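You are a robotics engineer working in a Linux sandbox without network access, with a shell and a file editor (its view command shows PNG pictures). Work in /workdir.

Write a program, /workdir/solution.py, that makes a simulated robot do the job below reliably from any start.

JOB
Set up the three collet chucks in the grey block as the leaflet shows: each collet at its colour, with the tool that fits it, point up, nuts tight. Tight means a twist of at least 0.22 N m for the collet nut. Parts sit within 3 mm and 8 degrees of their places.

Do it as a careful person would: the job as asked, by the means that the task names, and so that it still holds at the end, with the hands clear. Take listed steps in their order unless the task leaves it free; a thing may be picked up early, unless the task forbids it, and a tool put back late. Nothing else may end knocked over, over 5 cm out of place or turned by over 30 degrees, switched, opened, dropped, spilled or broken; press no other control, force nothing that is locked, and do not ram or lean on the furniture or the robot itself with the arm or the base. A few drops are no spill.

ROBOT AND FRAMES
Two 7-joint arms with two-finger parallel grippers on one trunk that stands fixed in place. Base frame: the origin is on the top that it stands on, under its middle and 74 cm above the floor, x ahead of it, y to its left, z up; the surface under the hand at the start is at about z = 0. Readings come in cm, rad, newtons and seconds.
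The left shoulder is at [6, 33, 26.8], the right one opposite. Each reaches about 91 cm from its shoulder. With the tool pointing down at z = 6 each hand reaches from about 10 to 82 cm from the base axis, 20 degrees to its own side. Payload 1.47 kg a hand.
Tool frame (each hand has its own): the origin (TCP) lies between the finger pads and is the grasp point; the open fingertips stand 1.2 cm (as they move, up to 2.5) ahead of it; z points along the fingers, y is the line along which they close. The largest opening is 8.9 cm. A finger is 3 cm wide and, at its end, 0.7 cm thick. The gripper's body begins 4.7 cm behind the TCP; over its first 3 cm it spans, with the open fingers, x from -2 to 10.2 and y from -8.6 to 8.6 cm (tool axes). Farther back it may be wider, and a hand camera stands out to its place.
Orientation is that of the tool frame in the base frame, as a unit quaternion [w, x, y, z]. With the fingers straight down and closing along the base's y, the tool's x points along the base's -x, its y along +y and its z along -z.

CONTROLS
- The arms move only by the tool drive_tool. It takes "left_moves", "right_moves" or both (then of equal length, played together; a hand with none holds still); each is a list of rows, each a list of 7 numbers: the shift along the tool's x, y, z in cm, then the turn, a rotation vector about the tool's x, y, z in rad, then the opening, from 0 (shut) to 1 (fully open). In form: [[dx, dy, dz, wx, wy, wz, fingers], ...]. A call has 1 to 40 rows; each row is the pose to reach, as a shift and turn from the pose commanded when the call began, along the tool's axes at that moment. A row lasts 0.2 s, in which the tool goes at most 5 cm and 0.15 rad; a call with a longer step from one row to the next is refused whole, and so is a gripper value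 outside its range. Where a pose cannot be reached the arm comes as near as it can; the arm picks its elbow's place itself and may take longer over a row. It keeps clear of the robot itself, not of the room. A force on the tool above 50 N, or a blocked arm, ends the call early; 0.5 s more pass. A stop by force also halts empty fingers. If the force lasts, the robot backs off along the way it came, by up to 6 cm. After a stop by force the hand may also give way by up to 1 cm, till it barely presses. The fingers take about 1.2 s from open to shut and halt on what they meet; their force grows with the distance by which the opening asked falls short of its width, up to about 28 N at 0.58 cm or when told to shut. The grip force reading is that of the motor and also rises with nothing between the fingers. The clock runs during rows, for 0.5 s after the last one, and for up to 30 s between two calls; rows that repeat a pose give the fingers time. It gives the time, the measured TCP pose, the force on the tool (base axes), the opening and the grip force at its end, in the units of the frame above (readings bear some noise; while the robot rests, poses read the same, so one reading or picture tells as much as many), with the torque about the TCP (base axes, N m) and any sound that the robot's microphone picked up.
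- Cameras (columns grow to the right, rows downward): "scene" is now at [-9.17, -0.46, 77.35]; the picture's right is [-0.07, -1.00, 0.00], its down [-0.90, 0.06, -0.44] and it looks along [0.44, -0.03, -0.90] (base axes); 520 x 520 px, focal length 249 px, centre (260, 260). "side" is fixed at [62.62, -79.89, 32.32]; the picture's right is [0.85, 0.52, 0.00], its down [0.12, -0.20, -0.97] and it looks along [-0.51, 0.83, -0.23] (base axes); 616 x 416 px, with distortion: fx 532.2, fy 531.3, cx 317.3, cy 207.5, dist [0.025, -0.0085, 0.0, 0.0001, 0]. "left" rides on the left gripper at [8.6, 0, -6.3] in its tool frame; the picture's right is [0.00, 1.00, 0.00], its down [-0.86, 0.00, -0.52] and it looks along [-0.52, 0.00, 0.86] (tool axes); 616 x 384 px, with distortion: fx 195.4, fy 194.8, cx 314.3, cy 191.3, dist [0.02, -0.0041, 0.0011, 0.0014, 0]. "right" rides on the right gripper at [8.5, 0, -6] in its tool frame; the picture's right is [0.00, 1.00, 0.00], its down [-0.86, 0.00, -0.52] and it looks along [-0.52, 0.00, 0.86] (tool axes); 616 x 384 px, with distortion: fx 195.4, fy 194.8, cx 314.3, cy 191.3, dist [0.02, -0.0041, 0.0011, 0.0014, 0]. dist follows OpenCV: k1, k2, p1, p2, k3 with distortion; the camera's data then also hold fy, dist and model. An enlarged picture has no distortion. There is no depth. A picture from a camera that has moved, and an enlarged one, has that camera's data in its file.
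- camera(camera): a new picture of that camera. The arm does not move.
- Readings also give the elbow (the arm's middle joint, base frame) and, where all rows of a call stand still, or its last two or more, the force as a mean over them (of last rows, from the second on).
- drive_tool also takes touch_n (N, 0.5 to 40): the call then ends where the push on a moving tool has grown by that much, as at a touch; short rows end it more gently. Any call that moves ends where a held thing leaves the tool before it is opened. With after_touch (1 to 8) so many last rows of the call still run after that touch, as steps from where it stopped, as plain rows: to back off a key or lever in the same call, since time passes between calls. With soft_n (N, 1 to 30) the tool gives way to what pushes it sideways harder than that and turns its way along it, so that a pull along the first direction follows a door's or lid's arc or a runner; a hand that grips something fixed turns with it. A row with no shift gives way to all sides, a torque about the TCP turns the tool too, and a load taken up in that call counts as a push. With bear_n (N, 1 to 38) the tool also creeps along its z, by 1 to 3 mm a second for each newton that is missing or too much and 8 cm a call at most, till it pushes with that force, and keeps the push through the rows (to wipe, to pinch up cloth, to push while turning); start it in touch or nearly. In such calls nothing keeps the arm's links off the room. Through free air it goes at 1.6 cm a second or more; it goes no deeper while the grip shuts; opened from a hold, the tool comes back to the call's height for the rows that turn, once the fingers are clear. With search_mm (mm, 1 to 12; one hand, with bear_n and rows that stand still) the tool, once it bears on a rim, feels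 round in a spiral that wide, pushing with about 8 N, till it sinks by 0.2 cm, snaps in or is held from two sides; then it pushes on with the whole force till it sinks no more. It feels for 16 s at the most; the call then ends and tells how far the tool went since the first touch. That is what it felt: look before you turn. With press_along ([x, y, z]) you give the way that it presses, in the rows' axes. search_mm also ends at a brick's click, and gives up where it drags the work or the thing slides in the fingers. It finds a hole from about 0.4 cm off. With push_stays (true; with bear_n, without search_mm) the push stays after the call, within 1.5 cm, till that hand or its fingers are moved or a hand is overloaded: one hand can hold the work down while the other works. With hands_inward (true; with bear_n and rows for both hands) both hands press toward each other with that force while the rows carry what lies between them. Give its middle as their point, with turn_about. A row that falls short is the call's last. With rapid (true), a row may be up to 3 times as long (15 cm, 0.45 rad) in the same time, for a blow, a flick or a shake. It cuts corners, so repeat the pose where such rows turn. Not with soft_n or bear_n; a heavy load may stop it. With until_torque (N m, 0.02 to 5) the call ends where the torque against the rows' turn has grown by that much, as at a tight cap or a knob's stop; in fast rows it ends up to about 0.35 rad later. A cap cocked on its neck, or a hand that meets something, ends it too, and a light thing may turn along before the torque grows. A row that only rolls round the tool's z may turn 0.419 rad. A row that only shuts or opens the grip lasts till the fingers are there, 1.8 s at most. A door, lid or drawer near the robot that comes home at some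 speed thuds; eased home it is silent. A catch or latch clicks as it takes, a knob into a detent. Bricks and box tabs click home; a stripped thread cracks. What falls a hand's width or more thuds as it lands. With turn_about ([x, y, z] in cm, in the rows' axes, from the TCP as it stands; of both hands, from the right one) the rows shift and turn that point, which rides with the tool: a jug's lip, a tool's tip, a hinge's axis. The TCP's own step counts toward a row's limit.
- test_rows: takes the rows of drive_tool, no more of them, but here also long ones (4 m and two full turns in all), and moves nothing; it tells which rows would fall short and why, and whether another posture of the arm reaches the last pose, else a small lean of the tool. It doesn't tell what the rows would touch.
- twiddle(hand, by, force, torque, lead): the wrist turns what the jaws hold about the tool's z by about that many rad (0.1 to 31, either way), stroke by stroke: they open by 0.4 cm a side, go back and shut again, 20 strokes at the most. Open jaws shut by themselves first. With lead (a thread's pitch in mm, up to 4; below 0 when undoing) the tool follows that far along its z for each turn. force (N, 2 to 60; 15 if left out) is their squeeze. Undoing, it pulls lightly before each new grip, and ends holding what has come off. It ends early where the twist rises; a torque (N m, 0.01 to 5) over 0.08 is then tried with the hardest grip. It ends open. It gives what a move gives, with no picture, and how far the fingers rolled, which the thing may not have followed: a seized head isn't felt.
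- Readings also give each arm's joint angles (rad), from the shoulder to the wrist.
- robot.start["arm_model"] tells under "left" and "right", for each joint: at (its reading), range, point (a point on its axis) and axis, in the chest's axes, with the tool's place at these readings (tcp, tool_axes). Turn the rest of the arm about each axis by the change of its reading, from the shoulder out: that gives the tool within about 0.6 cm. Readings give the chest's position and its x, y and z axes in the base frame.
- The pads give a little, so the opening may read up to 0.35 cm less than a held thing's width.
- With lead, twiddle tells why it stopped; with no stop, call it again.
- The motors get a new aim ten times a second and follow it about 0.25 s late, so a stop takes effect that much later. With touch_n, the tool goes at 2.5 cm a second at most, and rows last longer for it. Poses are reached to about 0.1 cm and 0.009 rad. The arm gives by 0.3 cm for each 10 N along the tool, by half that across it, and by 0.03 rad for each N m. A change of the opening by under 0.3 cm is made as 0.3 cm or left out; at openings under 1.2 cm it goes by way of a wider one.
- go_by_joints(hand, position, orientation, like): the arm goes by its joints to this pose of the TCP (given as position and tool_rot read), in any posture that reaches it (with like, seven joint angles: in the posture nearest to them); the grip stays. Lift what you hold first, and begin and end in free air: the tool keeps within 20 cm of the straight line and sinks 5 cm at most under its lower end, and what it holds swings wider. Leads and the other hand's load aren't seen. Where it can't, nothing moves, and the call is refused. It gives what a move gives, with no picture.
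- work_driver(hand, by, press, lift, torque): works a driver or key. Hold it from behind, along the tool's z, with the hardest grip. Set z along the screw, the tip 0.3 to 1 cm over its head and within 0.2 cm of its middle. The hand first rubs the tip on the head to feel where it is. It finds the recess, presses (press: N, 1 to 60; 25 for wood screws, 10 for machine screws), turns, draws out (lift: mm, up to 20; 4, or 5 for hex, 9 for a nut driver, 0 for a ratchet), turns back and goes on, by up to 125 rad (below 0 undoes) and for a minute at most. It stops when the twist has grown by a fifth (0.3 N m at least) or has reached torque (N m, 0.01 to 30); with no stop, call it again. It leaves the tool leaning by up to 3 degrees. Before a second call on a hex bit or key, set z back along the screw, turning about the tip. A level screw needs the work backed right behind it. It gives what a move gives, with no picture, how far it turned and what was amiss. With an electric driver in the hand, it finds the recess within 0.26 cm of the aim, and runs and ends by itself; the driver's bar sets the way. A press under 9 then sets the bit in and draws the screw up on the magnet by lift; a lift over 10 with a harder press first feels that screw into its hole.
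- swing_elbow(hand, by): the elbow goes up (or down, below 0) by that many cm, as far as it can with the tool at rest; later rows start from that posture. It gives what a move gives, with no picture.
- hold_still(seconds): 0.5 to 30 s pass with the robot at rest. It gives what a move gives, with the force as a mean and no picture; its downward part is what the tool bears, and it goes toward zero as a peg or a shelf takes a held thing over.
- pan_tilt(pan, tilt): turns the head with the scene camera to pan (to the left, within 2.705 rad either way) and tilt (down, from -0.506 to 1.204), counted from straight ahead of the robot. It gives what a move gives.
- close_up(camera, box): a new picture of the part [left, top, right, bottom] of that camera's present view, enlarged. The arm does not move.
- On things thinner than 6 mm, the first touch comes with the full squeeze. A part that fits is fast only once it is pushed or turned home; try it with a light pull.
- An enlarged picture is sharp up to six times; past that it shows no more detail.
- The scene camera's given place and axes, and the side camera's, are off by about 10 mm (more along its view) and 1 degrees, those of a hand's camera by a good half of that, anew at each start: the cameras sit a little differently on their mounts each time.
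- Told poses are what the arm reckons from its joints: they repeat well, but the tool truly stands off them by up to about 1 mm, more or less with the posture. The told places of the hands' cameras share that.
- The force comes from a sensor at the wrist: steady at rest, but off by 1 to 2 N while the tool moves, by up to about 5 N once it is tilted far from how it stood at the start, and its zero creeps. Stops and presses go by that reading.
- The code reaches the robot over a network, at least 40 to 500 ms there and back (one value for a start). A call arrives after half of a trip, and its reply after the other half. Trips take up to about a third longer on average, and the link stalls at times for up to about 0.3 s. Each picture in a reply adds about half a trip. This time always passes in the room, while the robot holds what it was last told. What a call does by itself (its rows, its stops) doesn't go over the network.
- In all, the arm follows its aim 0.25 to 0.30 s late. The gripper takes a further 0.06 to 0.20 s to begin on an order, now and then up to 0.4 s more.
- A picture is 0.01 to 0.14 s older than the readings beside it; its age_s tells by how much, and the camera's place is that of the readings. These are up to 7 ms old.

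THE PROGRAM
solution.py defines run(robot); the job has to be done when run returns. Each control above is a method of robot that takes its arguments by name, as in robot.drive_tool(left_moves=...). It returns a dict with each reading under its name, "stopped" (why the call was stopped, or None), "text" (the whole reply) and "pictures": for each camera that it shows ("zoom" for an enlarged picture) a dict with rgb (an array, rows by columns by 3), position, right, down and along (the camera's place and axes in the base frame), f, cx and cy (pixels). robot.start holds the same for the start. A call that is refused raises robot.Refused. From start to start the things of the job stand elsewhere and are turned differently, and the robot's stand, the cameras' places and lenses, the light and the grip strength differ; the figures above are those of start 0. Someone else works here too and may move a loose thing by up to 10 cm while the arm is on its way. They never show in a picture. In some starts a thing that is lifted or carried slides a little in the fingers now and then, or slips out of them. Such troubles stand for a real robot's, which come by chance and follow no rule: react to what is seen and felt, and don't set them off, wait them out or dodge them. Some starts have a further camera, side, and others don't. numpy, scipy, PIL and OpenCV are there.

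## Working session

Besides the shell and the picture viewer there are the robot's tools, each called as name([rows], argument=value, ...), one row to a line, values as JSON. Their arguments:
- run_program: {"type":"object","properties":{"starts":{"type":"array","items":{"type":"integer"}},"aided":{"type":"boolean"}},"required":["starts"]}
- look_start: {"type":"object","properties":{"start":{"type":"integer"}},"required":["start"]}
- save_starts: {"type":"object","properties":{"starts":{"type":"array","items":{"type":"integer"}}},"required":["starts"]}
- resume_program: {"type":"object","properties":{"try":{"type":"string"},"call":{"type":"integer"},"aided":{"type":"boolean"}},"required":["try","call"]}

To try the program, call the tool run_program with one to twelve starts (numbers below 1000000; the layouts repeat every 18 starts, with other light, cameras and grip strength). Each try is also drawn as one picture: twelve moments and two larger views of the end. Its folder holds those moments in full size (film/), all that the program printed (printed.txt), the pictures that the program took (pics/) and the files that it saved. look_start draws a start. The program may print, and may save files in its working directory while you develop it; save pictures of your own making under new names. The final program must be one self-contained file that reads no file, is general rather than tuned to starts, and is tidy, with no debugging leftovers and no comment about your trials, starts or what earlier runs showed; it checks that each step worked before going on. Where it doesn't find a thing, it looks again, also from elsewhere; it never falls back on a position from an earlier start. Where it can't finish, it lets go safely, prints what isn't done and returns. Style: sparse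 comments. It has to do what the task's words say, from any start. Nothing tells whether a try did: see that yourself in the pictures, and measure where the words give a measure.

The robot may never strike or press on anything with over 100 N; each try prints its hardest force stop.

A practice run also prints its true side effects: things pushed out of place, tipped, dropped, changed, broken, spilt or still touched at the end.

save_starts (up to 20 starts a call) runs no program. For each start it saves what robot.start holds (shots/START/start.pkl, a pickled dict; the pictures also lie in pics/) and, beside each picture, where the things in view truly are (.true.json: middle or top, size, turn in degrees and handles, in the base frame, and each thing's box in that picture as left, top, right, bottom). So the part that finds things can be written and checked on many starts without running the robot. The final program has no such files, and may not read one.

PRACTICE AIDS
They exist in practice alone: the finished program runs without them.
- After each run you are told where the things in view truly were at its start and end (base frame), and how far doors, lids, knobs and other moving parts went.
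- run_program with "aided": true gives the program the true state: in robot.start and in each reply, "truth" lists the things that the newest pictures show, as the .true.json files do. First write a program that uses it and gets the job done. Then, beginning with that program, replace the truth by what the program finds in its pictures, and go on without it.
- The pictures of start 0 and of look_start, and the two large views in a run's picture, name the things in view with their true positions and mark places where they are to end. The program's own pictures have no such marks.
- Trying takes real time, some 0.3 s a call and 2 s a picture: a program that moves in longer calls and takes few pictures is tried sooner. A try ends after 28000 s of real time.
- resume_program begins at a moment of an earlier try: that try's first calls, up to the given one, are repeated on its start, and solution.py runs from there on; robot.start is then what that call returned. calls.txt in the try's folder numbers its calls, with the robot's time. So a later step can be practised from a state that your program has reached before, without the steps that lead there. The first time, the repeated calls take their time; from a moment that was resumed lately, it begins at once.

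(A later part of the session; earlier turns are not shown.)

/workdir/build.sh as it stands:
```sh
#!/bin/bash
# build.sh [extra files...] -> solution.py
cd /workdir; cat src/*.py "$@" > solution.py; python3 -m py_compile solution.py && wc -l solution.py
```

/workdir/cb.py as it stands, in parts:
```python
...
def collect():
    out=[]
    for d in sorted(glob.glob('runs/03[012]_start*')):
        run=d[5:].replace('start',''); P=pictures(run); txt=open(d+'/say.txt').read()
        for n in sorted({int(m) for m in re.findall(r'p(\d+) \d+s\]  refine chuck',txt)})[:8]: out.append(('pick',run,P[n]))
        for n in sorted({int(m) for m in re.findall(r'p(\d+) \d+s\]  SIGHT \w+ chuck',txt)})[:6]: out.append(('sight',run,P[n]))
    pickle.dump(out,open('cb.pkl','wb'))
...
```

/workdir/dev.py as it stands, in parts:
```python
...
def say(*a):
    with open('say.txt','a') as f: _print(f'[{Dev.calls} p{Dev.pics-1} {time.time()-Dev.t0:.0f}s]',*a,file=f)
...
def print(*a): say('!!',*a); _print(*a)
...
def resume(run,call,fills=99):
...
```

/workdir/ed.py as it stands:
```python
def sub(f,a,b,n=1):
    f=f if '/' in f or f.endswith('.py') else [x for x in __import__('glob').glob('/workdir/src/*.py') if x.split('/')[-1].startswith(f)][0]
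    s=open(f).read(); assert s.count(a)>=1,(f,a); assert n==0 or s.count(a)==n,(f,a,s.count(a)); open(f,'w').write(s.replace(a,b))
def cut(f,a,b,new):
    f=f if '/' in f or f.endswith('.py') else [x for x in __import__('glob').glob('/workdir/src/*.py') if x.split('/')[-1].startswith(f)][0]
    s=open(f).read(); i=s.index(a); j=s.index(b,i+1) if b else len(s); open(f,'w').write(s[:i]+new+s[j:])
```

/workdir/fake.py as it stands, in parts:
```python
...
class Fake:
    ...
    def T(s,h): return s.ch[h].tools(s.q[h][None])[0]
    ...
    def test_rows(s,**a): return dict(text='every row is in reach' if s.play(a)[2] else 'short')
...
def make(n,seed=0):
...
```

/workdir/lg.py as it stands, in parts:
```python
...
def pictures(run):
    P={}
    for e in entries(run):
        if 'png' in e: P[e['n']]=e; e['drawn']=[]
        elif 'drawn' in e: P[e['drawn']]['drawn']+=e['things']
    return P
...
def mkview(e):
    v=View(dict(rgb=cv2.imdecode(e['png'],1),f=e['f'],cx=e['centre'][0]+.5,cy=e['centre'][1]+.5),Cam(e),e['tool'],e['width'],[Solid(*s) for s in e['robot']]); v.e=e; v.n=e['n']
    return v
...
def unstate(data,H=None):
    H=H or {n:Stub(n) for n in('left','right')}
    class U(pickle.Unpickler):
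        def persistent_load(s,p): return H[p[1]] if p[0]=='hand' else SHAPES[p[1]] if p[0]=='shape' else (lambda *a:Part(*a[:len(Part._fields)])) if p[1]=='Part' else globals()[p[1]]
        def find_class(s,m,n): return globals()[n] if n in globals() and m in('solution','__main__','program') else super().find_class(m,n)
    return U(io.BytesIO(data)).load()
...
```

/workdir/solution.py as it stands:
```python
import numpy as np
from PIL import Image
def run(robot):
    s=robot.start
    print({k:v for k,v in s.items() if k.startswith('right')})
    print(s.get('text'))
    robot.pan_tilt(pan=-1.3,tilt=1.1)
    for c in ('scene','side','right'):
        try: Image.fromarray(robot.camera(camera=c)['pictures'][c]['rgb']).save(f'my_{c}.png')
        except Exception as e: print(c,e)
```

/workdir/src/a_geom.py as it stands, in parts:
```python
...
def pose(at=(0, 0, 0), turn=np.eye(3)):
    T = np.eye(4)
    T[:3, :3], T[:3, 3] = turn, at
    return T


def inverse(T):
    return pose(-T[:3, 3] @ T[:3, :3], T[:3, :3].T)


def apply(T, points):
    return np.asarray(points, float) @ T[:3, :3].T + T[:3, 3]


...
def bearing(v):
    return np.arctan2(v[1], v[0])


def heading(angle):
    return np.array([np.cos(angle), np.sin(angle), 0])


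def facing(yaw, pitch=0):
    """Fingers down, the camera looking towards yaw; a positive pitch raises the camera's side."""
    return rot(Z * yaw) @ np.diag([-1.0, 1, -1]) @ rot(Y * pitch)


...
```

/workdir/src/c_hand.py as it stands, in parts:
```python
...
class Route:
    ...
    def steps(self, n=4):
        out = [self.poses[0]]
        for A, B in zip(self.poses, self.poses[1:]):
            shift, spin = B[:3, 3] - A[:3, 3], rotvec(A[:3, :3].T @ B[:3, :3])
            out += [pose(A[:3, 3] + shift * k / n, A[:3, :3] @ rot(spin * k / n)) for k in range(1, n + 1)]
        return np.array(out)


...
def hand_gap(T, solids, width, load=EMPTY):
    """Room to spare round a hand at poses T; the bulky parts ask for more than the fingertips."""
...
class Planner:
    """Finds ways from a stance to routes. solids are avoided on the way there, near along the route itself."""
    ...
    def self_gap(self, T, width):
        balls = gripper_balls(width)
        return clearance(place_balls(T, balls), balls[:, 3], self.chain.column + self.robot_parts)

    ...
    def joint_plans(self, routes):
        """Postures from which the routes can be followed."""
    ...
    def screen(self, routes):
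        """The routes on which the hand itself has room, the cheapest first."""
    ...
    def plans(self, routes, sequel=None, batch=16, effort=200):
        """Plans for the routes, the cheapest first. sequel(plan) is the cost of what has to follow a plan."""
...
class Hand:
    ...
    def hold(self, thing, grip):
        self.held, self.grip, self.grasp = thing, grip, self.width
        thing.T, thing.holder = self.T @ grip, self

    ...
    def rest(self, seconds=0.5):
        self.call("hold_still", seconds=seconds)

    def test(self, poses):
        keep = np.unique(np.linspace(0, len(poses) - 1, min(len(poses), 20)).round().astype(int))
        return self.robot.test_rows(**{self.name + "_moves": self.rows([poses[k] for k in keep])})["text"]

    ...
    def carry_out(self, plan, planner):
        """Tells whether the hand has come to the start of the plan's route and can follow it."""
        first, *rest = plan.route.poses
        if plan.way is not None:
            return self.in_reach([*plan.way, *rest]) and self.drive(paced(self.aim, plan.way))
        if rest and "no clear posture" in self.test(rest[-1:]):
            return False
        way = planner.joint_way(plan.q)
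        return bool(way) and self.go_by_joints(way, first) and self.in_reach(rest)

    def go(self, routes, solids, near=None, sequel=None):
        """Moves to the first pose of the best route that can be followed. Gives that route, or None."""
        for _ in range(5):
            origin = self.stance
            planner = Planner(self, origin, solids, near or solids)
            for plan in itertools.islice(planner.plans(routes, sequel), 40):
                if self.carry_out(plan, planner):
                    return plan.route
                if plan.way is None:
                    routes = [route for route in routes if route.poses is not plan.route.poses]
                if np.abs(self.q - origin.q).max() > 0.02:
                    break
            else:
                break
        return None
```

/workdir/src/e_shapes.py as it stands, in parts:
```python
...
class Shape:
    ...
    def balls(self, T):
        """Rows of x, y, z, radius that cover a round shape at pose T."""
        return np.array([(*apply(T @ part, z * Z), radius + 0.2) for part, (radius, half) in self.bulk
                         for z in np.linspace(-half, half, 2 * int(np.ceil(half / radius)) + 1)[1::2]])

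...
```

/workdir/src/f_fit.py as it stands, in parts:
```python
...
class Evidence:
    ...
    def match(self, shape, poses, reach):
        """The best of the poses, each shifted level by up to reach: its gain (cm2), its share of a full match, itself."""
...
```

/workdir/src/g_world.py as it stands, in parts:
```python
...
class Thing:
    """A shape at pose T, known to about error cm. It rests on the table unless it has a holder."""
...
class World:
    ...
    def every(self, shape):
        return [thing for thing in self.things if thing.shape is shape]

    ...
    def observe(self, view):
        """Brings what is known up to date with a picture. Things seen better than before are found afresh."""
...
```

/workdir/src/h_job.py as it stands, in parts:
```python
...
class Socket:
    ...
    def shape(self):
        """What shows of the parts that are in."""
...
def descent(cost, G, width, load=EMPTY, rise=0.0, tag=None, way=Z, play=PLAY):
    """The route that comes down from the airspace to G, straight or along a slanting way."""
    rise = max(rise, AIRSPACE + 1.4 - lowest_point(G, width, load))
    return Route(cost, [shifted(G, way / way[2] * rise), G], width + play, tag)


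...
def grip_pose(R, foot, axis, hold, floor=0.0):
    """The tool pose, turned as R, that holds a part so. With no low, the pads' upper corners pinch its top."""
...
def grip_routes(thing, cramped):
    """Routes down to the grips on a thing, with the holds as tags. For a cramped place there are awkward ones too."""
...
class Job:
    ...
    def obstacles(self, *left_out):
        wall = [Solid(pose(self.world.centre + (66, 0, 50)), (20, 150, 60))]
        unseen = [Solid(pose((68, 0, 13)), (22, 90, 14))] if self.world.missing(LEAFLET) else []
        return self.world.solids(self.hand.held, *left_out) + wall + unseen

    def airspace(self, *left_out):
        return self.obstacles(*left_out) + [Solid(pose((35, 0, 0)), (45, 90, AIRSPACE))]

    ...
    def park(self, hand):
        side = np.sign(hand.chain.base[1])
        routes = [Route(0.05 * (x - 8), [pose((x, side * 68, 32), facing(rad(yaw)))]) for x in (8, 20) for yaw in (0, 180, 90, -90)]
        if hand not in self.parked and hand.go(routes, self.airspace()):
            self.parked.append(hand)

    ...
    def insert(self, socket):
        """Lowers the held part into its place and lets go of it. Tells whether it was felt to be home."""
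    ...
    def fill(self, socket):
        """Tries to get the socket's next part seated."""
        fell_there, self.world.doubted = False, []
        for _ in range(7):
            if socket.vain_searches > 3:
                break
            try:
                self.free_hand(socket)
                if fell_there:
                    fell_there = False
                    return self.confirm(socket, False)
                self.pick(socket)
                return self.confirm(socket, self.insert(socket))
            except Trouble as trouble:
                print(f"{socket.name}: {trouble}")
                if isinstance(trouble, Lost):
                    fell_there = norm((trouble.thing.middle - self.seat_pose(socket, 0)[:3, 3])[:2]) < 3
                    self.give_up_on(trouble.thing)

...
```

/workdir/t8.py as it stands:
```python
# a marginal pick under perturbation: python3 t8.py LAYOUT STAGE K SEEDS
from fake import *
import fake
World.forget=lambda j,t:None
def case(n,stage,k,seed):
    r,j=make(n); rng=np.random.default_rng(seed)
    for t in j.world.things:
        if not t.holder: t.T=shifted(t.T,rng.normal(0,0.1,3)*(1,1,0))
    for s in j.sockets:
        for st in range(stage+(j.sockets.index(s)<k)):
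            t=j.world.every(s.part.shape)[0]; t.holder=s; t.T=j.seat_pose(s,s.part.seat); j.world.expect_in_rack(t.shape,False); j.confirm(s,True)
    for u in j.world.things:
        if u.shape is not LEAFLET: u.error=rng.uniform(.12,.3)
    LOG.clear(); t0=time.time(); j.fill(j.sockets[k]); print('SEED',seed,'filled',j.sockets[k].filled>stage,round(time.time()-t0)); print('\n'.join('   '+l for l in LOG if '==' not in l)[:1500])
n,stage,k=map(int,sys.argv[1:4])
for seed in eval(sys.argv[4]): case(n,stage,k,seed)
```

View /workdir/v/a.png

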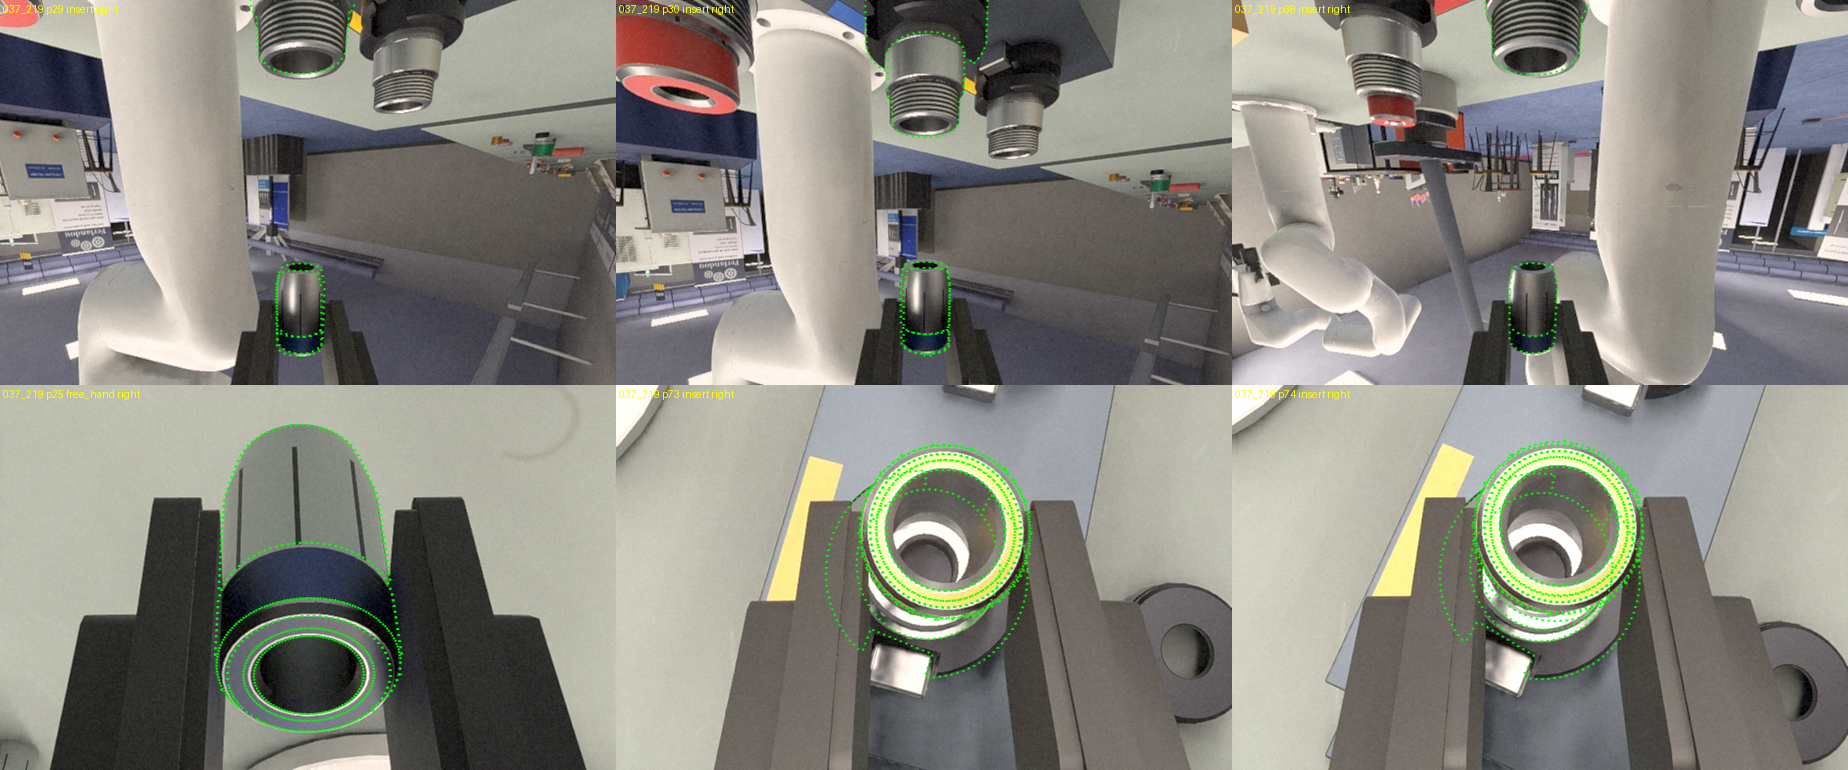

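```bash
cd /workdir && cat > /tmp/q.py <<'E'
import sys; sys.path.insert(0,'/workdir')
from lg import *
rows=[]
for d in sorted(glob.glob('runs/03[17]_start*')):
    run=d[5:].replace('start',''); P=pictures(run)
    for l in open(d+'/say.txt'):
        m=re.match(r'\[\d+ p(\d+) \d+s\]\s+GRIP prior true-est \[(.*?)\] tilt (\S+)/(\S+).*post true-est \[(.*?)\] tilt (\S+)/(\S+)',l)
        if m:
            e=P[int(m[1])]; hs=unstate(e['state'])[1]; held=hs[e['tag'].split()[1]][2][0]
            sc=e['f']/apply(inverse(e['T']),held.middle)[2]; a,b=(np.array(m[k].split(),float) for k in (2,5))
            rows.append((run,m[1],e['tag'],held.shape.name,round(sc),round(np.degrees(np.arcsin(e['tool'][2,0]))),norm(a).round(2),norm(b).round(2),m[6],m[7]))
print(len(rows))
for r in rows:
    if r[7]>.3 or r[6]>.4 or abs(float(r[8])-float(r[9]))>3: print(*r)
import collections
for k in ('chuck','collet','nut','drill'): print(k,np.percentile([r[4] for r in rows if k in r[3] and 'insert' in r[2]],[0,10,50,90]))
E
python3 /tmp/q.py; cat src/d_see.py | sed -n '/^class Camera/,$p'
```

```text
321
031_101 16 insert left chuck 40 72 0.45 0.12 3 2.3
031_103 40 insert right gold drill 34 0 1.07 0.82 0 6.6
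031_103 41 insert right gold drill 31 -6 0.91 0.82 7 4.6
031_103 42 insert right gold drill 29 -11 0.81 0.79 9 4.1
031_106 25 insert right chuck 57 54 0.17 0.17 4 0.2
031_107 69 insert right nut 39 0 0.51 0.11 0 0.2
031_108 9 insert right chuck 20 -60 0.15 0.17 4 0.2
037_216 34 insert right chuck 47 60 0.46 0.39 2 2.3
037_219 29 insert right blue collet 24 -75 0.11 0.78 0 7.2
037_219 30 insert right blue collet 23 -68 0.82 0.81 7 0.2
037_219 31 insert right blue collet 23 -68 0.73 0.75 4 0.1
037_219 32 insert right blue collet 23 -68 0.7 0.67 4 0.1
037_219 33 free_hand right blue collet 82 -68 0.62 0.6 2 0.2
037_219 74 insert right yellow collet 72 50 0.29 0.29 2 6.2
037_219 75 insert right yellow collet 76 44 0.36 0.36 5 0.4
037_226 21 insert left chuck 23 -33 0.6 0.03 0 2.0
037_237 41 insert right yellow collet 69 50 0.24 0.29 1 6.6
037_237 42 insert right yellow collet 76 43 0.34 0.34 6 0.2
chuck [19.  20.6 30.  32. ]
collet [23. 29. 36. 67.]
nut [26.  33.  39.  45.9]
drill [29.  30.6 32.  33.4]
class Camera:
    """A hand's camera; mount is its pose in the tool frame."""

    def __init__(self, hand):
        self.hand, self.full = hand, hand.robot.start["pictures"][hand.name]
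        self.mount = inverse(hand.T) @ picture_pose(self.full)
        self.tint, self.calibrated = None, False

    def take(self, points):
        """A picture, enlarged so that it just holds the points."""
        hand, full = self.hand, self.full
        size = np.array(full["rgb"].shape[1::-1])
        uv = np.clip(Lens(hand.T @ self.mount, full["f"], (full["cx"], full["cy"]), size).project(points), 0, size)
        half = size * np.clip(((np.ptp(uv, axis=0) + 14) / size).max() / 2, 1 / 12, 1 / 2)
        centre = np.clip((uv.min(0) + uv.max(0)) / 2, half, size - half)
        box = [int(round(v)) for v in (*(centre - half), *(centre + half))]
        picture = hand.robot.close_up(camera=hand.name, box=box)["pictures"]["zoom"]
        return View(picture, self, hand.T, hand.width, hand.arm() + hand.other.body() + POLE)

    def calibrate(self, table_point):
        self.take(around(table_point, 22))
        views = []
        for width in (1.5, 5, OPENING):
            self.hand.set_gap(width)
            self.hand.rest()
            views.append(self.take(apply(self.hand.T, 1.2 * fingers_shape(width).corners + SPHERE[::4, None] * 0.6).reshape(-1, 3)))
            views[-1].width = width
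        mount, support = mount_from_fingers(views, self.mount)
        if support > 0.7:
            self.mount, self.calibrated = mount, True
```

```bash
cd /workdir && (python3 rp.py 037_2{01,19,37,20,23,27} > /tmp/a.txt 2>&1 &) ; python3 rp.py 037_2{32,16,30,22,26,18} > /tmp/b.txt 2>&1; sleep 15; cat /tmp/a.txt /tmp/b.txt | cut -c1-250; cat > /tmp/q.py <<'E'
import sys; sys.path.insert(0,'/workdir')
from lg import *
P=pictures('037_219')
for n in (26,38):
    W=unstate(P[n]['state'])[0]['world']; v=mkview(P[n]); W.observe(v); print([(t.T[:3,3],t.error) for t in W.every(COLLETS[2])])
E
python3 /tmp/q.py; python3 fake.py 3 v | grep -A3 "yellow collet"; python3 fake.py 7 v | grep -A4 "red collet"
```

```text
037_201
037_219
037_237
037_220 p8:chuck:1.95/0.07
037_223
037_227
0 12 [0.11 0.28 0.35]
1 80 [0.1  0.25 1.95]
037_232
037_216
037_230
037_222
037_226
037_218
0 10 [0.13 0.18 0.23]
1 80 [0.11 0.2  0.35]
[(array([ 17.14, -41.17,   0.  ]), np.float64(0.1099244823719635))]
[]
== pick yellow yellow collet
!! go approach right FAILED 10 0.1s
!! go approach left FAILED 10 0.0s
!! go approach right FAILED 10 0.1s
== pick red red collet
!! go approach left FAILED 206 0.1s
!! go approach right FAILED 206 0.1s
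!! go approach left FAILED 206 0.1s
!! go approach right FAILED 206 0.1s
```

```bash
cd /workdir; (python3 fake.py 3 v | grep -A9 "yellow collet" > /tmp/a.txt &); python3 fake.py 7 v | grep -A9 "red collet"; sleep 8; cat /tmp/a.txt; sed -n '/fill red 0/,/fill blue 0/p' runs/037_start220/say.txt | cut -c1-200 | head -30
```

```text
== pick red red collet
!! go approach left FAILED 206 0.1s
!! go approach right FAILED 206 0.1s
!! go approach left FAILED 206 0.1s
!! go approach right FAILED 206 0.1s
!! go approach left [  7.6 -22.9   4.2] yaw -105 pitch -30 cost 6.2 J6 0.2 2.6s
go insert left [23.4 -0.9 13.3] yaw -132 pitch -30 cost 0.0 J6 0.8 0.5s
== pick blue blue collet
go approach right [ 18.8 -42.4   5.1] yaw 120 pitch -30 cost 1.8 J6 1.5 1.7s
go insert right [22.6 -9.8 14.2] yaw -164 pitch -30 cost 0.0 J6 1.5 0.4s
[21 p6 143s] ===== fill red 0
[23 p6 153s] go approach right [28.1 -6.4  3.8] yaw -43 pitch 24 cost 1.4
[25 p7 162s] observe eye [24. -3. 24.] missing []
[27 p8 167s]  refine chuck sup 0.47 [22.94 -1.66  0.99] true-est [ 0.2   0.07 -0.02] tilt 74/75.1 yaw 31.7
[27 p8 168s]  refine chuck sup 0.45 [22.98 -1.63  0.98] true-est [ 0.18  0.05 -0.02] tilt 74/75.0 yaw 36.9
[27 p8 168s] !! red: the chuck is not where it was
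[32 p8 182s] go approach right [30.6  5.   4.1] yaw 1 pitch 21 cost 1.4
[34 p9 188s] observe eye [25.  5. 24.] missing []
[36 p10 193s]  refine chuck sup 0.70 [24.03  5.07  0.84] true-est [-0.02 -0.1  -0.04] tilt 74/73.1 yaw -30.0
[40 p10 205s] TEST (row 16: joint 2, 7 at its end (1 is at the shoulder); short by 0.3 cm and 1.344 rad; another posture of the arm reaches the last pose)
[42 p10 210s] go insert right [ 26.6 -16.7   9.3] yaw -47 pitch -52 cost 0.0
[43 p11 212s]  fit chuck sup 0.80 foot [ 27.47 -17.61  11.9 ] d [-0.02 -0.    0.14] deg [-0.2 -0.6 -0.3]
[43 p11 212s]  GRIP prior true-est [ 0.02 -0.05  0.1 ] tilt 1/0.1 yaw -1.2 | post true-est [-0.   -0.05  0.06] tilt 1/0.1 yaw -1.4
[43 p11 212s]  fit grey block sup 0.92 foot [ 27.21 -25.07  -0.  ] d [-0.1  -0.07  0.  ] deg [0.  0.  0.4]
[44 p11 222s]  feel False tcp [ 26.36 -16.72   8.51] foot [ 27.08 -17.51   1.29] F [-0.3, 0.5, -4.2] w 4.56
[47 p12 228s]  SIGHT False chuck sup 0.69 dz 0.07 true-est [-0.2   0.09  0.01] tilt 0/0.0 yaw -0.3
[47 p12 228s] ===== fill blue 0
```

```bash
cd /workdir && sleep 20; cat /tmp/a.txt; pgrep -af fake.py; time (python3 t8.py 3 1 2 'range(0,4)' > /tmp/a.txt 2>&1 & python3 t8.py 7 1 0 'range(0,4)' > /tmp/b.txt 2>&1; wait); cat /tmp/a.txt /tmp/b.txt
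```

```text
SEED 0 filled True 18
   !! go approach right FAILED 10 0.1s
   !! go approach left FAILED 10 0.0s
   !! go approach right FAILED 10 0.1s
   !! go approach left FAILED 10 0.0s
   !! go approach right [ 15.4 -42.8   3.8] yaw 45 pitch -40 cost 6.8 J6 1.9 9.2s
   go insert right [ 22.8 -39.7  12.8] yaw 111 pitch -40 cost 0.0 J6 1.8 1.7s
SEED 1 filled True 14
   !! go approach right [ 15.4 -42.8   3.3] yaw -135 pitch 50 cost 7.2 J6 1.5 6.1s
   go insert right [ 22.8 -39.9  12.3] yaw -69 pitch 50 cost 0.3 J6 1.6 1.7s
SEED 2 filled True 16
   !! go approach right FAILED 10 0.1s
   !! go approach left FAILED 10 0.0s
   !! go approach right FAILED 10 0.1s
   !! go approach left FAILED 10 0.0s
   !! go approach right [ 15.5 -42.7   3.8] yaw 45 pitch -40 cost 6.9 J6 1.9 7.4s
   go insert right [ 22.8 -39.6  12.8] yaw 111 pitch -40 cost 0.0 J6 1.8 1.2s
SEED 3 filled True 11
   !! go approach right FAILED 3 0.0s
   !! go approach left FAILED 3 0.0s
   !! go approach right FAILED 3 0.0s
   !! go approach left FAILED 3 0.0s
   !! go approach right [ 15.4 -42.7   3.8] yaw 45 pitch -40 cost 7.0 J6 1.9 5.0s
   go insert right [ 22.5 -39.6  12.8] yaw 111 pitch -40 cost 0.1 J6 1.8 1.1s
SEED 0 filled True 11
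   !! go approach left FAILED 205 0.1s
   !! go approach right FAILED 205 0.1s
   !! go approach left FAILED 205 0.1s
   !! go approach right FAILED 205 0.2s
   !! go approach left [  7.7 -22.9   4.2] yaw -105 pitch -30 cost 6.3 J6 0.2 3.5s
   go insert left [23.3 -0.9 13.3] yaw -132 pitch -30 cost 0.0 J6 0.8 0.6s
SEED 1 filled True 11
   !! go approach left FAILED 204 0.2s
   !! go approach right FAILED 204 0.1s
   !! go approach left FAILED 204 0.1s
   !! go approach right FAILED 204 0.1s
   !! go approach left [  7.5 -22.8   4.2] yaw -105 pitch -30 cost 6.2 J6 0.2 3.5s
   go insert left [23.4 -1.1 13.3] yaw -132 pitch -30 cost 0.0 J6 0.8 0.7s
SEED 2 filled True 11
   !! go approach left FAILED 205 0.2s
   !! go approach right FAILED 205 0.2s
   !! go approach left FAILED 205 0.1s
   !! go approach right FAILED 205 0.2s
   !! go approach left [  7.4 -22.7   4.2] yaw -105 pitch -30 cost 6.1 J6 0.2 3.6s
   go insert left [23.4 -0.8 13.3] yaw -132 pitch -30 cost 0.0 J6 0.8 0.6s
SEED 3 filled True 10
   !! go approach left FAILED 205 0.1s
   !! go approach right FAILED 205 0.1s
   !! go approach left FAILED 205 0.1s
   !! go approach right FAILED 205 0.1s
   !! go approach left [  7.6 -22.9   4.2] yaw -105 pitch -30 cost 6.3 J6 0.2 3.4s
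   go insert left [23.1 -0.8 13.3] yaw -132 pitch -30 cost 0.0 J6 0.8 0.6s
real	0m58.820s
user	1m13.876s
sys	0m1.602s
```

```bash
cd /workdir && ps -o etime,time,cmd -p 9922; kill 9922; timeout 200 python3 -u fake.py 3 v | head -40
```

```text
    ELAPSED     TIME CMD
== pick red chuck
go approach right [ 39.1 -22.6   9.4] yaw 75 pitch 0 cost 0.0 J6 1.1 7.1s
go insert right [ 22.  -22.5  11.5] yaw 73 pitch 0 cost 0.0 J6 1.5 0.4s
== pick blue chuck
go approach right [13.2 -1.   9.7] yaw 180 pitch -15 cost 0.5 J6 1.3 4.1s
go insert right [ 22.2 -30.1  11.8] yaw 168 pitch -15 cost 0.0 J6 1.6 0.4s
== pick yellow chuck
go approach right [43.3 -5.3  9.4] yaw 75 pitch 0 cost 0.0 J6 1.1 13.9s
go insert right [ 22.  -37.5  11.5] yaw 171 pitch 0 cost 0.0 J6 1.9 0.4s
== pick red red collet
go approach right [ 10.8 -43.7   5.1] yaw 120 pitch -40 cost 2.1 J6 2.1 0.8s
go insert right [ 22.8 -22.2  14.1] yaw -158 pitch -40 cost 0.0 J6 1.9 0.5s
== pick blue blue collet
go approach right [  2.4 -60.3   4.7] yaw 30 pitch 0 cost 0.0 J6 1.8 10.8s
go insert right [ 22.  -30.   13.8] yaw -80 pitch 0 cost 0.0 J6 1.9 0.7s
== pick yellow yellow collet
!! go approach right FAILED 10 0.1s
!! go approach left FAILED 10 0.0s
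!! go approach right FAILED 10 0.1s
!! go approach left FAILED 10 0.0s
!! go approach right [ 15.4 -42.8   3.3] yaw -135 pitch 50 cost 6.8 J6 1.5 5.2s
go insert right [ 22.9 -39.8  12.3] yaw -69 pitch 50 cost 0.2 J6 1.6 1.1s
== pick red gold drill
go approach right [ 41.1 -53.5   8.5] yaw -75 pitch 0 cost 0.0 J6 1.1 7.4s
   fell short
go insert right [ 22.  -22.5  17.6] yaw -36 pitch -0 cost 0.0 J6 1.4 0.7s
== pick blue silver reamer
go approach right [ 41.6 -58.3   8.5] yaw -135 pitch 0 cost 0.0 J6 1.0 11.2s
go insert right [ 22.  -30.   17.6] yaw -66 pitch 0 cost 0.0 J6 1.6 0.6s
== pick yellow black tap
go approach right [ 40.6 -48.7   8.5] yaw -135 pitch 0 cost 0.0 J6 1.0 10.0s
go insert right [ 22.  -37.5  17.6] yaw -81 pitch 0 cost 0.0 J6 1.6 0.6s
== pick red nut
go approach right [ 29.9 -37.4   3.2] yaw 165 pitch -15 cost 0.9 J6 1.2 1.7s
go insert right [ 22.2 -22.6  14.3] yaw 167 pitch -15 cost 0.0 J6 1.5 0.4s
go twist right [ 22.  -22.5  13. ] yaw 75 pitch 0 cost 0.0 J6 1.5 0.6s
== pick blue nut
go approach right [ 33.3 -57.9   2.9] yaw 30 pitch 0 cost 0.2 J6 0.9 10.8s
go insert right [ 22. -30.  14.] yaw 58 pitch 0 cost 0.0 J6 1.6 0.4s
go twist right [ 22. -30.  13.] yaw 60 pitch 0 cost 0.0 J6 1.7 0.7sbash: kill: (9922) - No such process
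Traceback (most recent call last):
  File "/workdir/fake.py", line 95, in <module>
    try: j.do()
         ~~~~^^
  File "/workdir/solution.py", line 1614, in do
  File "/workdir/solution.py", line 2024, in fill
  File "/workdir/fake.py", line 72, in pick
    def pick(j,s,*a): say('== pick',s.name,s.part.shape.name); return _pick(j,s,*a)
                      ~~~^^^^^^^^^^^^^^^^^^^^^^^^^^^^^^^^^^^^
  File "/workdir/fake.py", line 58, in say
    def say(*a): LOG.append(' '.join(map(str,a))); VERBOSE and print(*a)
                                                               ~~~~~^^^^
BrokenPipeError: [Errno 32] Broken pipe
```

```bash
cd /workdir && cat > x_probe.py <<'E'
def do(job):
    s=job.sockets[2]; job.use(job.hands[1]); h=job.hand
    job.world.things=[t for t in job.world.things if t.shape is not COLLETS[2]]
    t=Thing(COLLETS[2],pose((17.1,-41.1,0)),.1); job.world.things.append(t); job.world.every(BLOCK)[0].T=pose((22,-30,0))
    near=job.obstacles(t); pl=Planner(h,h.stance,job.airspace(),near); hold=Hold(0,2.2,(.7,3.4),1.95,()); pinch=hold._replace(low=None)
    for yaw in range(0,360,15):
        for pitch,aside,hd in [(p,a,hold) for p in (0,10,20,30,-10,-20,-30) for a in (0,.7,-.7)]+[(p,0,pinch) for p in (30,40,50,60,-30,-40,-50,-60)]:
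            G=grip_pose(facing(rad(yaw),rad(pitch)),t.T[:3,3]+aside*heading(rad(yaw)),Z,hd); r=descent(0,G,1.95,t.shape.balls(inverse(G)@t.T)); st=r.steps(2)
            room=hand_gap(st,near,r.width).min(); own=pl.self_gap(st,r.width).min()
            if room>.1 and own>.5:
                txt=[h.robot.r.test_rows(**{'right_moves':h.rows([T])})['text'] for T in r.poses]
                ok=['no clear posture' not in x for x in txt]; p=pl.joint_plans([r])
                say(yaw,pitch,aside,hd.low,'room %.2f own %.2f'%(room,own),ok,[('%.1f'%q.cost,q.q.round(1)) for q in p if q.cost<99][:1])
Job.do=do
Job.withdraw=lambda j:None
resume('037_start219',175,9)
E
./build.sh dev.py x_probe.py; sed -n 170,178p runs/037_start219/calls.txt
```

```text
2249 solution.py
170 512.7 s drive_tool
171 513.1 s close_up
172 520.5 s drive_tool
173 522.5 s drive_tool
174 525.4 s drive_tool
175 525.8 s close_up
176 528.4 s go_by_joints
177 532.5 s go_by_joints
178 533.9 s go_by_joints
```

resume_program(try="037_start219", call=175, aided=true)

```text
start 219: the program ran to its end; ended at 545 s after 46 calls; force stops 0; side effects: none; picture: runs/039_start219/film.png
truly, at the start (base frame, cm): collet chuck middle [13.0, -1.0, 4.8], turned -78.0 degrees; red collet middle [10.4, -43.0, 1.7], turned -157.0 degrees; gold drill middle [41.1, -53.5, 4.9], turned -84.0 degrees; collet chuck middle [43.3, -5.3, 4.8], turned 174.0 degrees; blue collet middle [2.4, -60.3, 1.7], turned 170.0 degrees; silver reamer middle [41.6, -58.2, 4.9], turned -84.0 degrees; collet chuck middle [39.1, -22.6, 4.8], turned 92.0 degrees; yellow collet middle [17.1, -41.1, 1.7], turned -111.0 degrees; black tap middle [40.6, -48.7, 4.9], turned -84.0 degrees; collet nut middle [29.7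, -37.3, 1.0], turned -92.0 degrees; collet nut middle [33.3, -57.8, 1.0], turned 2.0 degrees; collet nut middle [38.7, -66.2, 1.0], turned -124.0 degrees; chuck carrier block middle [25.5, -1.0, 2.7], turned -90.0 degrees
truly, at the end (base frame, cm): collet chuck middle [22.0, -30.0, 5.5], turned -88.0 degrees; red collet middle [22.0, -22.5, 9.6], turned -86.0 degrees; gold drill middle [41.1, -53.5, 4.9], turned -84.0 degrees; collet chuck middle [22.0, -37.5, 5.5], turned 90.0 degrees; blue collet middle [22.1, -29.9, 9.6], turned 165.0 degrees; silver reamer middle [41.6, -58.2, 4.9], turned -84.0 degrees; collet chuck middle [22.0, -22.5, 5.5], turned 90.0 degrees; yellow collet middle [17.1, -41.1, 1.7], turned -111.0 degrees; black tap middle [40.6, -48.7, 4.9], turned -84.0 degrees; collet nut middle [29.7, -37.3, 1.0], turned -92.0 degrees; collet nut middle [33.3, -57.8, 1.0], turned 2.0 degrees; collet nut middle [38.7, -66.2, 1.0], turned -124.0 degrees; drill block middle [41.1, -53.5, 1.5], turned -84.0 degrees; chuck carrier block middle [25.5, -1.0, 2.7], turned -90.0 degrees; collet chuck leaflet middle [57.5, -37.7, 13.3], turned -86.0 degrees
Not done: gold drill at red, nut at red, silver reamer at blue, nut at blue, yellow collet at yellow, black tap at yellow, nut at yellow, tightening at red, tightening at blue, tightening at yellow.
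```

```bash
cd /workdir && cut -d']' -f2- runs/039_start219/say.txt | cut -c1-170
```

```text
 0 0 -0.7 2.2 room 0.18 own 1.23 [False, True] []
 15 0 -0.7 2.2 room 0.75 own 2.91 [True, True] []
 15 10 -0.7 2.2 room 0.57 own 3.72 [True, True] []
 15 -10 -0.7 2.2 room 0.56 own 2.07 [True, False] []
 15 -20 -0.7 2.2 room 0.48 own 1.21 [False, False] []
 30 0 0 2.2 room 0.12 own 2.27 [True, False] []
 30 0 -0.7 2.2 room 0.47 own 1.87 [True, False] []
 30 10 -0.7 2.2 room 0.44 own 2.61 [True, True] [('6.5', array([ 0.5, -0.6, -0.6,  2.7,  2.7, -1.1, -0.3]))]
 30 20 -0.7 2.2 room 0.29 own 3.36 [True, True] [('6.6', array([ 1.2, -0.8, -1. ,  2.7,  2.5, -1.4,  0.2]))]
 30 -10 -0.7 2.2 room 0.37 own 1.41 [True, False] []
 30 -20 -0.7 2.2 room 0.33 own 0.90 [True, False] []
 45 -30 0 None room 0.40 own 1.38 [True, False] [('6.5', array([ 0.1, -1.2, -1. ,  2.7,  2.7, -1.1, -1.2]))]
 45 -40 0 None room 0.41 own 1.80 [True, True] [('3.0', array([-2.3, -1. ,  0.6,  2.9,  0.7,  1.9,  0.2]))]
 180 0 0.7 2.2 room 0.18 own 3.96 [True, True] []
 195 10 0.7 2.2 room 0.44 own 2.07 [True, False] []
 195 20 0.7 2.2 room 0.48 own 1.21 [False, False] []
 195 -10 0.7 2.2 room 0.14 own 3.93 [True, True] [('7.2', array([ 0.2, -0.5, -0.4,  2.7,  2.8, -1.1,  2.9]))]
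 210 10 0.7 2.2 room 0.27 own 1.41 [True, False] []
 210 20 0.7 2.2 room 0.33 own 0.90 [False, False] []
 225 30 0 None room 0.40 own 1.38 [True, False] [('6.4', array([-1.8, -0.3,  0.2,  2.7, -2.7, -1.1,  0.4]))]
 225 40 0 None room 0.41 own 1.80 [True, True] [('3.3', array([-0.6, -1.7, -1.2,  3. , -0.5,  1.7, -1.4]))]
 225 50 0 None room 0.37 own 2.23 [True, True] [('2.8', array([-1. , -0.8, -0.8,  2.9,  0.1,  1.5, -2.3]))]
 !! Not done: gold drill at red, nut at red, silver reamer at blue, nut at blue, yellow collet at yellow, black tap at yellow, nut at yellow, tightening at red, tightenin
 end
```

```bash
cd /workdir && cat > /tmp/q.py <<'E'
import sys; sys.path.insert(0,'/workdir')
from fake import *
P=pictures('037_219'); r,j=make(3); h=j.hands[1]; j.park(j.hands[0])
for n in (45,48,65,69,71):
    W=unstate(P[n]['state'])[0]['world']; j.world=W; t=W.every(COLLETS[2])[0]; near=j.obstacles(t); pl=Planner(h,h.stance,j.airspace(),near)
    R=[x for x in grip_routes(t,True) if hand_gap(x.poses[1],near,x.width)>0]; S=pl.screen(R); print(n,t.T[:3,3],t.T[:3,2],len(R),len(S))
    for x in S:
        G=x.poses[1]; st=x.steps(2); p=[q for q in pl.joint_plans([x]) if q.cost<99]
        if p and x.width>3: print('  ',G[:3,3],'yaw %.0f pitch %.0f w %.1f cost %.1f room %.2f own %.2f'%(np.degrees(bearing(-G[:3,0])),np.degrees(np.arcsin(G[2,0])),x.width,x.cost,hand_gap(st,near,x.width).min(),pl.self_gap(st,x.width).min()),['%.1f'%q.cost for q in p])
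E
python3 /tmp/q.py; awk -F'[[ ]' '$2>=485 && $2<=545' runs/037_start219/say.txt | cut -c1-190 | uniq -f3 -c | head -40
```

```text
45 [ 17.19 -41.12   0.  ] [0. 0. 1.] 174 30
   [ 16.75 -41.23   5.01] yaw -165 pitch -15 w 3.5 cost 1.9 room 0.41 own 4.51 ['8.3', '8.6']
   [ 16.8  -41.34   5.01] yaw 30 pitch 15 w 3.5 cost 2.1 room 0.40 own 3.06 ['8.8', '9.0']
   [ 15.55 -42.75   3.76] yaw 45 pitch -40 w 3.5 cost 6.7 room 0.43 own 1.84 ['9.7', '9.8']
   [ 15.55 -42.75   3.76] yaw -135 pitch 40 w 3.5 cost 6.7 room 0.43 own 1.84 ['10.1', '10.2']
   [ 15.46 -42.84   3.26] yaw -135 pitch 50 w 3.5 cost 6.8 room 0.38 own 2.26 ['9.5', '9.6']
   [ 15.55 -42.75   3.76] yaw 45 pitch -40 w 3.5 cost 7.4 room 0.43 own 1.84 ['10.3', '10.5']
   [ 15.55 -42.75   3.76] yaw -135 pitch 40 w 3.5 cost 7.4 room 0.43 own 1.84 ['10.8', '10.8']
   [ 15.46 -42.84   3.26] yaw -135 pitch 50 w 3.5 cost 7.5 room 0.38 own 2.26 ['9.9', '10.0']
48 [ 17.15 -41.1    0.  ] [0. 0. 1.] 168 21
   [ 16.72 -41.21   5.01] yaw -165 pitch -15 w 3.5 cost 1.9 room 0.40 own 4.47 ['8.3', '8.6']
   [ 16.76 -41.32   5.01] yaw 30 pitch 15 w 3.5 cost 2.2 room 0.39 own 3.02 ['8.9', '9.1']
   [ 15.52 -42.73   3.76] yaw 45 pitch -40 w 3.5 cost 6.8 room 0.42 own 1.81 ['9.7', '9.9']
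   [ 15.52 -42.73   3.76] yaw -135 pitch 40 w 3.5 cost 6.8 room 0.42 own 1.81 ['10.2', '10.2']
   [ 15.43 -42.82   3.26] yaw -135 pitch 50 w 3.5 cost 6.8 room 0.37 own 2.23 ['9.6', '9.7']
   [ 15.52 -42.73   3.76] yaw 45 pitch -40 w 3.5 cost 7.5 room 0.42 own 1.81 ['10.4', '10.5']
   [ 15.52 -42.73   3.76] yaw -135 pitch 40 w 3.5 cost 7.5 room 0.42 own 1.81 ['10.8', '10.9']
   [ 15.43 -42.82   3.26] yaw -135 pitch 50 w 3.5 cost 7.5 room 0.37 own 2.23 ['10.0', '10.1']
65 [ 17.13 -41.09   0.  ] [0. 0. 1.] 163 21
   [ 16.69 -41.2    5.01] yaw -165 pitch -15 w 3.5 cost 1.9 room 0.40 own 4.45 ['8.4', '8.6']
   [ 16.74 -41.31   5.01] yaw 30 pitch 15 w 3.5 cost 2.2 room 0.36 own 3.00 ['9.0', '9.2']
   [ 15.41 -42.81   3.26] yaw -135 pitch 50 w 3.5 cost 6.8 room 0.36 own 2.21 ['9.6', '9.7']
   [ 15.49 -42.72   3.76] yaw 45 pitch -40 w 3.5 cost 6.9 room 0.39 own 1.79 ['9.8', '10.0']
   [ 15.49 -42.72   3.76] yaw -135 pitch 40 w 3.5 cost 6.9 room 0.39 own 1.79 ['10.3', '10.3']
   [ 15.41 -42.81   3.26] yaw -135 pitch 50 w 3.5 cost 7.5 room 0.36 own 2.21 ['10.0', '10.1']
   [ 15.49 -42.72   3.76] yaw 45 pitch -40 w 3.5 cost 7.6 room 0.39 own 1.79 ['10.5', '10.6']
   [ 15.49 -42.72   3.76] yaw -135 pitch 40 w 3.5 cost 7.6 room 0.39 own 1.79 ['10.9', '10.9']
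69 [ 17.03 -41.15   0.  ] [0. 0. 1.] 190 34
   [ 16.59 -41.27   5.01] yaw -165 pitch -15 w 3.5 cost 1.9 room 0.38 own 4.36 ['8.4', '8.6']
   [ 17.24 -41.02   5.01] yaw -150 pitch -15 w 3.5 cost 2.0 room 0.12 own 3.40 ['8.4', '8.6']
   [ 17.24 -41.02   5.01] yaw 30 pitch 15 w 3.5 cost 2.0 room 0.12 own 3.40 ['8.9', '9.0']
   [ 16.64 -41.37   5.01] yaw 30 pitch 15 w 3.5 cost 2.2 room 0.47 own 2.92 ['8.9', '9.1']
   [ 15.39 -42.79   3.76] yaw 45 pitch -40 w 3.5 cost 6.6 room 0.50 own 1.82 ['9.6', '9.7']
   [ 15.39 -42.79   3.76] yaw -135 pitch 40 w 3.5 cost 6.6 room 0.50 own 1.82 ['10.0', '10.1']
   [ 15.3  -42.87   3.26] yaw -135 pitch 50 w 3.5 cost 6.7 room 0.39 own 2.26 ['9.5', '9.6']
   [ 15.39 -42.79   3.76] yaw 45 pitch -40 w 3.5 cost 7.3 room 0.50 own 1.82 ['10.2', '10.4']
   [ 15.39 -42.79   3.76] yaw -135 pitch 40 w 3.5 cost 7.3 room 0.50 own 1.82 ['10.7', '10.7']
   [ 15.3  -42.87   3.26] yaw -135 pitch 50 w 3.5 cost 7.4 room 0.39 own 2.26 ['9.9', '10.0']
71 [ 17.02 -41.11   0.  ] [0. 0. 1.] 184 29
   [ 16.58 -41.23   5.01] yaw -165 pitch -15 w 3.5 cost 1.9 room 0.37 own 4.35 ['8.4', '8.7']
   [ 16.63 -41.34   5.01] yaw 30 pitch 15 w 3.5 cost 2.3 room 0.42 own 2.90 ['9.0', '9.2']
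   [ 15.38 -42.75   3.76] yaw 45 pitch -40 w 3.5 cost 6.8 room 0.45 own 1.78 ['9.7', '9.9']
   [ 15.38 -42.75   3.76] yaw -135 pitch 40 w 3.5 cost 6.8 room 0.45 own 1.78 ['10.2', '10.2']
   [ 15.29 -42.84   3.26] yaw -135 pitch 50 w 3.5 cost 6.8 room 0.40 own 2.22 ['9.6', '9.7']
   [ 15.38 -42.75   3.76] yaw 45 pitch -40 w 3.5 cost 7.5 room 0.45 own 1.78 ['10.4', '10.5']
   [ 15.38 -42.75   3.76] yaw -135 pitch 40 w 3.5 cost 7.5 room 0.45 own 1.78 ['10.8', '10.9']
   [ 15.29 -42.84   3.26] yaw -135 pitch 50 w 3.5 cost 7.5 room 0.40 own 2.22 ['10.0', '10.0']
      1 [485 p48 1109s]  refine grey block sup 0.93 [ 22.11 -29.87  -0.  ] 
      1 [485 p48 1109s] observe eye [ 13. -48.  27.] missing []
      1 [485 p48 1109s] !! yellow: the yellow collet could not be gripped where it was
      1 [486 p48 1113s] TEST (row 1: the arm would meet the robot's body; short by 0.5 cm and 0.017 rad; no clear posture reaches the last pose from here; it does with the tool tu
      1 [487 p48 1114s] TEST (row 20: the arm would meet the robot's body; short by 2.3 cm and 0.0 rad; no clear posture reaches the last pose from here; it does with the tool tur
      1 [488 p48 1114s] TEST (row 1: the arm would meet the robot's body; short by 0.5 cm and 0.017 rad; no clear posture reaches the last pose from here; it does with the tool tu
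      1 [489 p48 1116s] TEST (row 1: the arm would meet the robot's body; short by 1.2 cm and 0.017 rad; no clear posture reaches the last pose from here; it does with the tool tu
      1 [490 p48 1118s] TEST (row 1: joint 2, 7 at its end (1 is at the shoulder); short by 7.9 cm and 1.344 rad; no clear posture reaches the last pose from here; it does with th
      1 [491 p48 1118s] TEST (row 1: the arm would meet the robot's body; short by 1.2 cm and 0.017 rad; no clear posture reaches the last pose from here; it does with the tool tu
      1 [492 p48 1120s] TEST (row 18: the arm would meet the robot's body; short by 0.6 cm and 2.426 rad; no clear posture reaches the last pose from here; it does with the tool t
      1 [493 p48 1121s] TEST (row 1: joint 2, 7 at its end (1 is at the shoulder); short by 7.9 cm and 1.344 rad; no clear posture reaches the last pose from here; it does with th
      1 [493 p48 1121s] go approach right FAILED
      1 [495 p48 1124s] go approach left FAILED
      1 [498 p48 1131s] TEST (row 1: the arm would meet the robot's body; short by 1.4 cm and 0.035 rad; no clear posture reaches the last pose from here; it does with the tool tu
      1 [499 p48 1131s] TEST (row 1: the arm would meet the robot's body; short by 0.8 cm and 0.052 rad; no clear posture reaches the last pose from here; it does with the tool tu
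      1 [500 p48 1132s] TEST (row 20: the arm would meet the robot's body; short by 2.1 cm and 0.017 rad; no clear posture reaches the last pose from here; it does with the tool t
      1 [501 p48 1132s] TEST (row 1: the arm would meet the robot's body; short by 0.5 cm and 0.017 rad; no clear posture reaches the last pose from here; it does with the tool tu
      1 [502 p48 1133s] TEST (row 20: the arm would meet the robot's body; short by 1.6 cm and 0.0 rad; no clear posture reaches the last pose from here; it does with the tool tur
      1 [503 p48 1134s] TEST (row 1: the arm would meet the robot's body; short by 0.8 cm and 0.052 rad; no clear posture reaches the last pose from here; it does with the tool tu
      1 [504 p48 1134s] TEST (row 1: the arm would meet the robot's body; short by 1.4 cm and 0.035 rad; no clear posture reaches the last pose from here; it does with the tool tu
      1 [505 p48 1134s] TEST (row 1: the arm would meet the robot's body; short by 0.5 cm and 0.017 rad; no clear posture reaches the last pose from here; it does with the tool tu
      1 [505 p48 1134s] go approach right FAILED
      1 [507 p48 1136s] go approach left FAILED
      1 [510 p48 1142s] TEST (row 1: the arm would meet the robot's body; short by 0.5 cm and 0.017 rad; no clear posture reaches the last pose from here; it does with the tool tu
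      1 [511 p48 1142s] TEST (row 20: the arm would meet the robot's body; short by 1.4 cm and 0.0 rad; no clear posture reaches the last pose from here; it does with the tool tur
      3 [512 p48 1143s] TEST (row 1: the arm would meet the robot's body; short by 0.5 cm and 0.017 rad; no clear posture reaches the last pose from here; it does with the tool tu
      1 [515 p48 1145s] TEST (row 1: the arm would meet the robot's body; short by 0.8 cm and 0.052 rad; no clear posture reaches the last pose from here; it does with the tool tu
      1 [516 p48 1147s] TEST (row 20: the arm would meet the robot's body; short by 2.1 cm and 0.017 rad; no clear posture reaches the last pose from here; it does with the tool t
      2 [517 p48 1148s] TEST (row 1: the arm would meet the robot's body; short by 1.4 cm and 0.035 rad; no clear posture reaches the last pose from here; it does with the tool tu
      2 [519 p48 1150s] TEST (row 1: the arm would meet the robot's body; short by 0.8 cm and 0.052 rad; no clear posture reaches the last pose from here; it does with the tool tu
      1 [521 p48 1152s] TEST (row 20: the arm would meet the robot's body; short by 1.5 cm and 0.0 rad; no clear posture reaches the last pose from here; it does with the tool tur
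      2 [522 p48 1153s] TEST (row 1: the arm would meet the robot's body; short by 1.4 cm and 0.035 rad; no clear posture reaches the last pose from here; it does with the tool tu
      1 [524 p48 1155s] TEST (row 1: the arm would meet the robot's body; short by 0.8 cm and 0.052 rad; no clear posture reaches the last pose from here; it does with the tool tu
      1 [525 p48 1157s] TEST (row 20: the arm would meet the robot's body; short by 1.4 cm and 0.017 rad; no clear posture reaches the last pose from here; it does with the tool t
      6 [526 p48 1158s] TEST (row 1: the arm would meet the robot's body; short by 0.5 cm and 0.017 rad; no clear posture reaches the last pose from here; it does with the tool tu
      1 [532 p48 1164s] TEST (row 1: the arm would meet the robot's body; short by 0.8 cm and 0.052 rad; no clear posture reaches the last pose from here; it does with the tool tu
      2 [533 p48 1165s] TEST (row 1: the arm would meet the robot's body; short by 1.4 cm and 0.035 rad; no clear posture reaches the last pose from here; it does with the tool tu
      1 [535 p48 1167s] TEST (row 1: the arm would meet the robot's body; short by 0.8 cm and 0.052 rad; no clear posture reaches the last pose from here; it does with the tool tu
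      2 [536 p48 1169s] TEST (row 1: the arm would meet the robot's body; short by 0.5 cm and 0.017 rad; no clear posture reaches the last pose from here; it does with the tool tu
      1 [538 p48 1172s] TEST (row 1: the arm would meet the robot's body; short by 0.8 cm and 0.052 rad; no clear posture reaches the last pose from here; it does with the tool tu
```

```bash
cd /workdir && python3 - <<'E'
from ed import *
sub('c_','''        if rest and "no clear posture" in self.test(rest[-1:]):
            return False
''','''        tight = rest and planner.self_gap(rest[-1], plan.route.width) < 2.15
        if tight and "no clear posture" in self.test(rest[-1:]):
            return False
''')
cut('c_','        for _ in range(5):\n            origin = self.stance',None,'''        for _ in range(7):
            origin, failed = self.stance, []
            planner = Planner(self, origin, solids, near or solids)
            for plan in itertools.islice(planner.plans(routes, sequel), 40):
                if self.carry_out(plan, planner):
                    return plan.route
                failed += [plan.route.poses[-1]] * (plan.way is None)
                if np.abs(self.q - origin.q).max() > 0.02:
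                    break
            else:
                break
            routes = [route for route in routes if all(norm(route.poses[-1] - T) > 0.01 for T in failed)]
        return None
''')
E
./build.sh dev.py; python3 fake.py 10
```

```text
2234 solution.py
layout 10 24s calls 152 sim 719s undone 0
```

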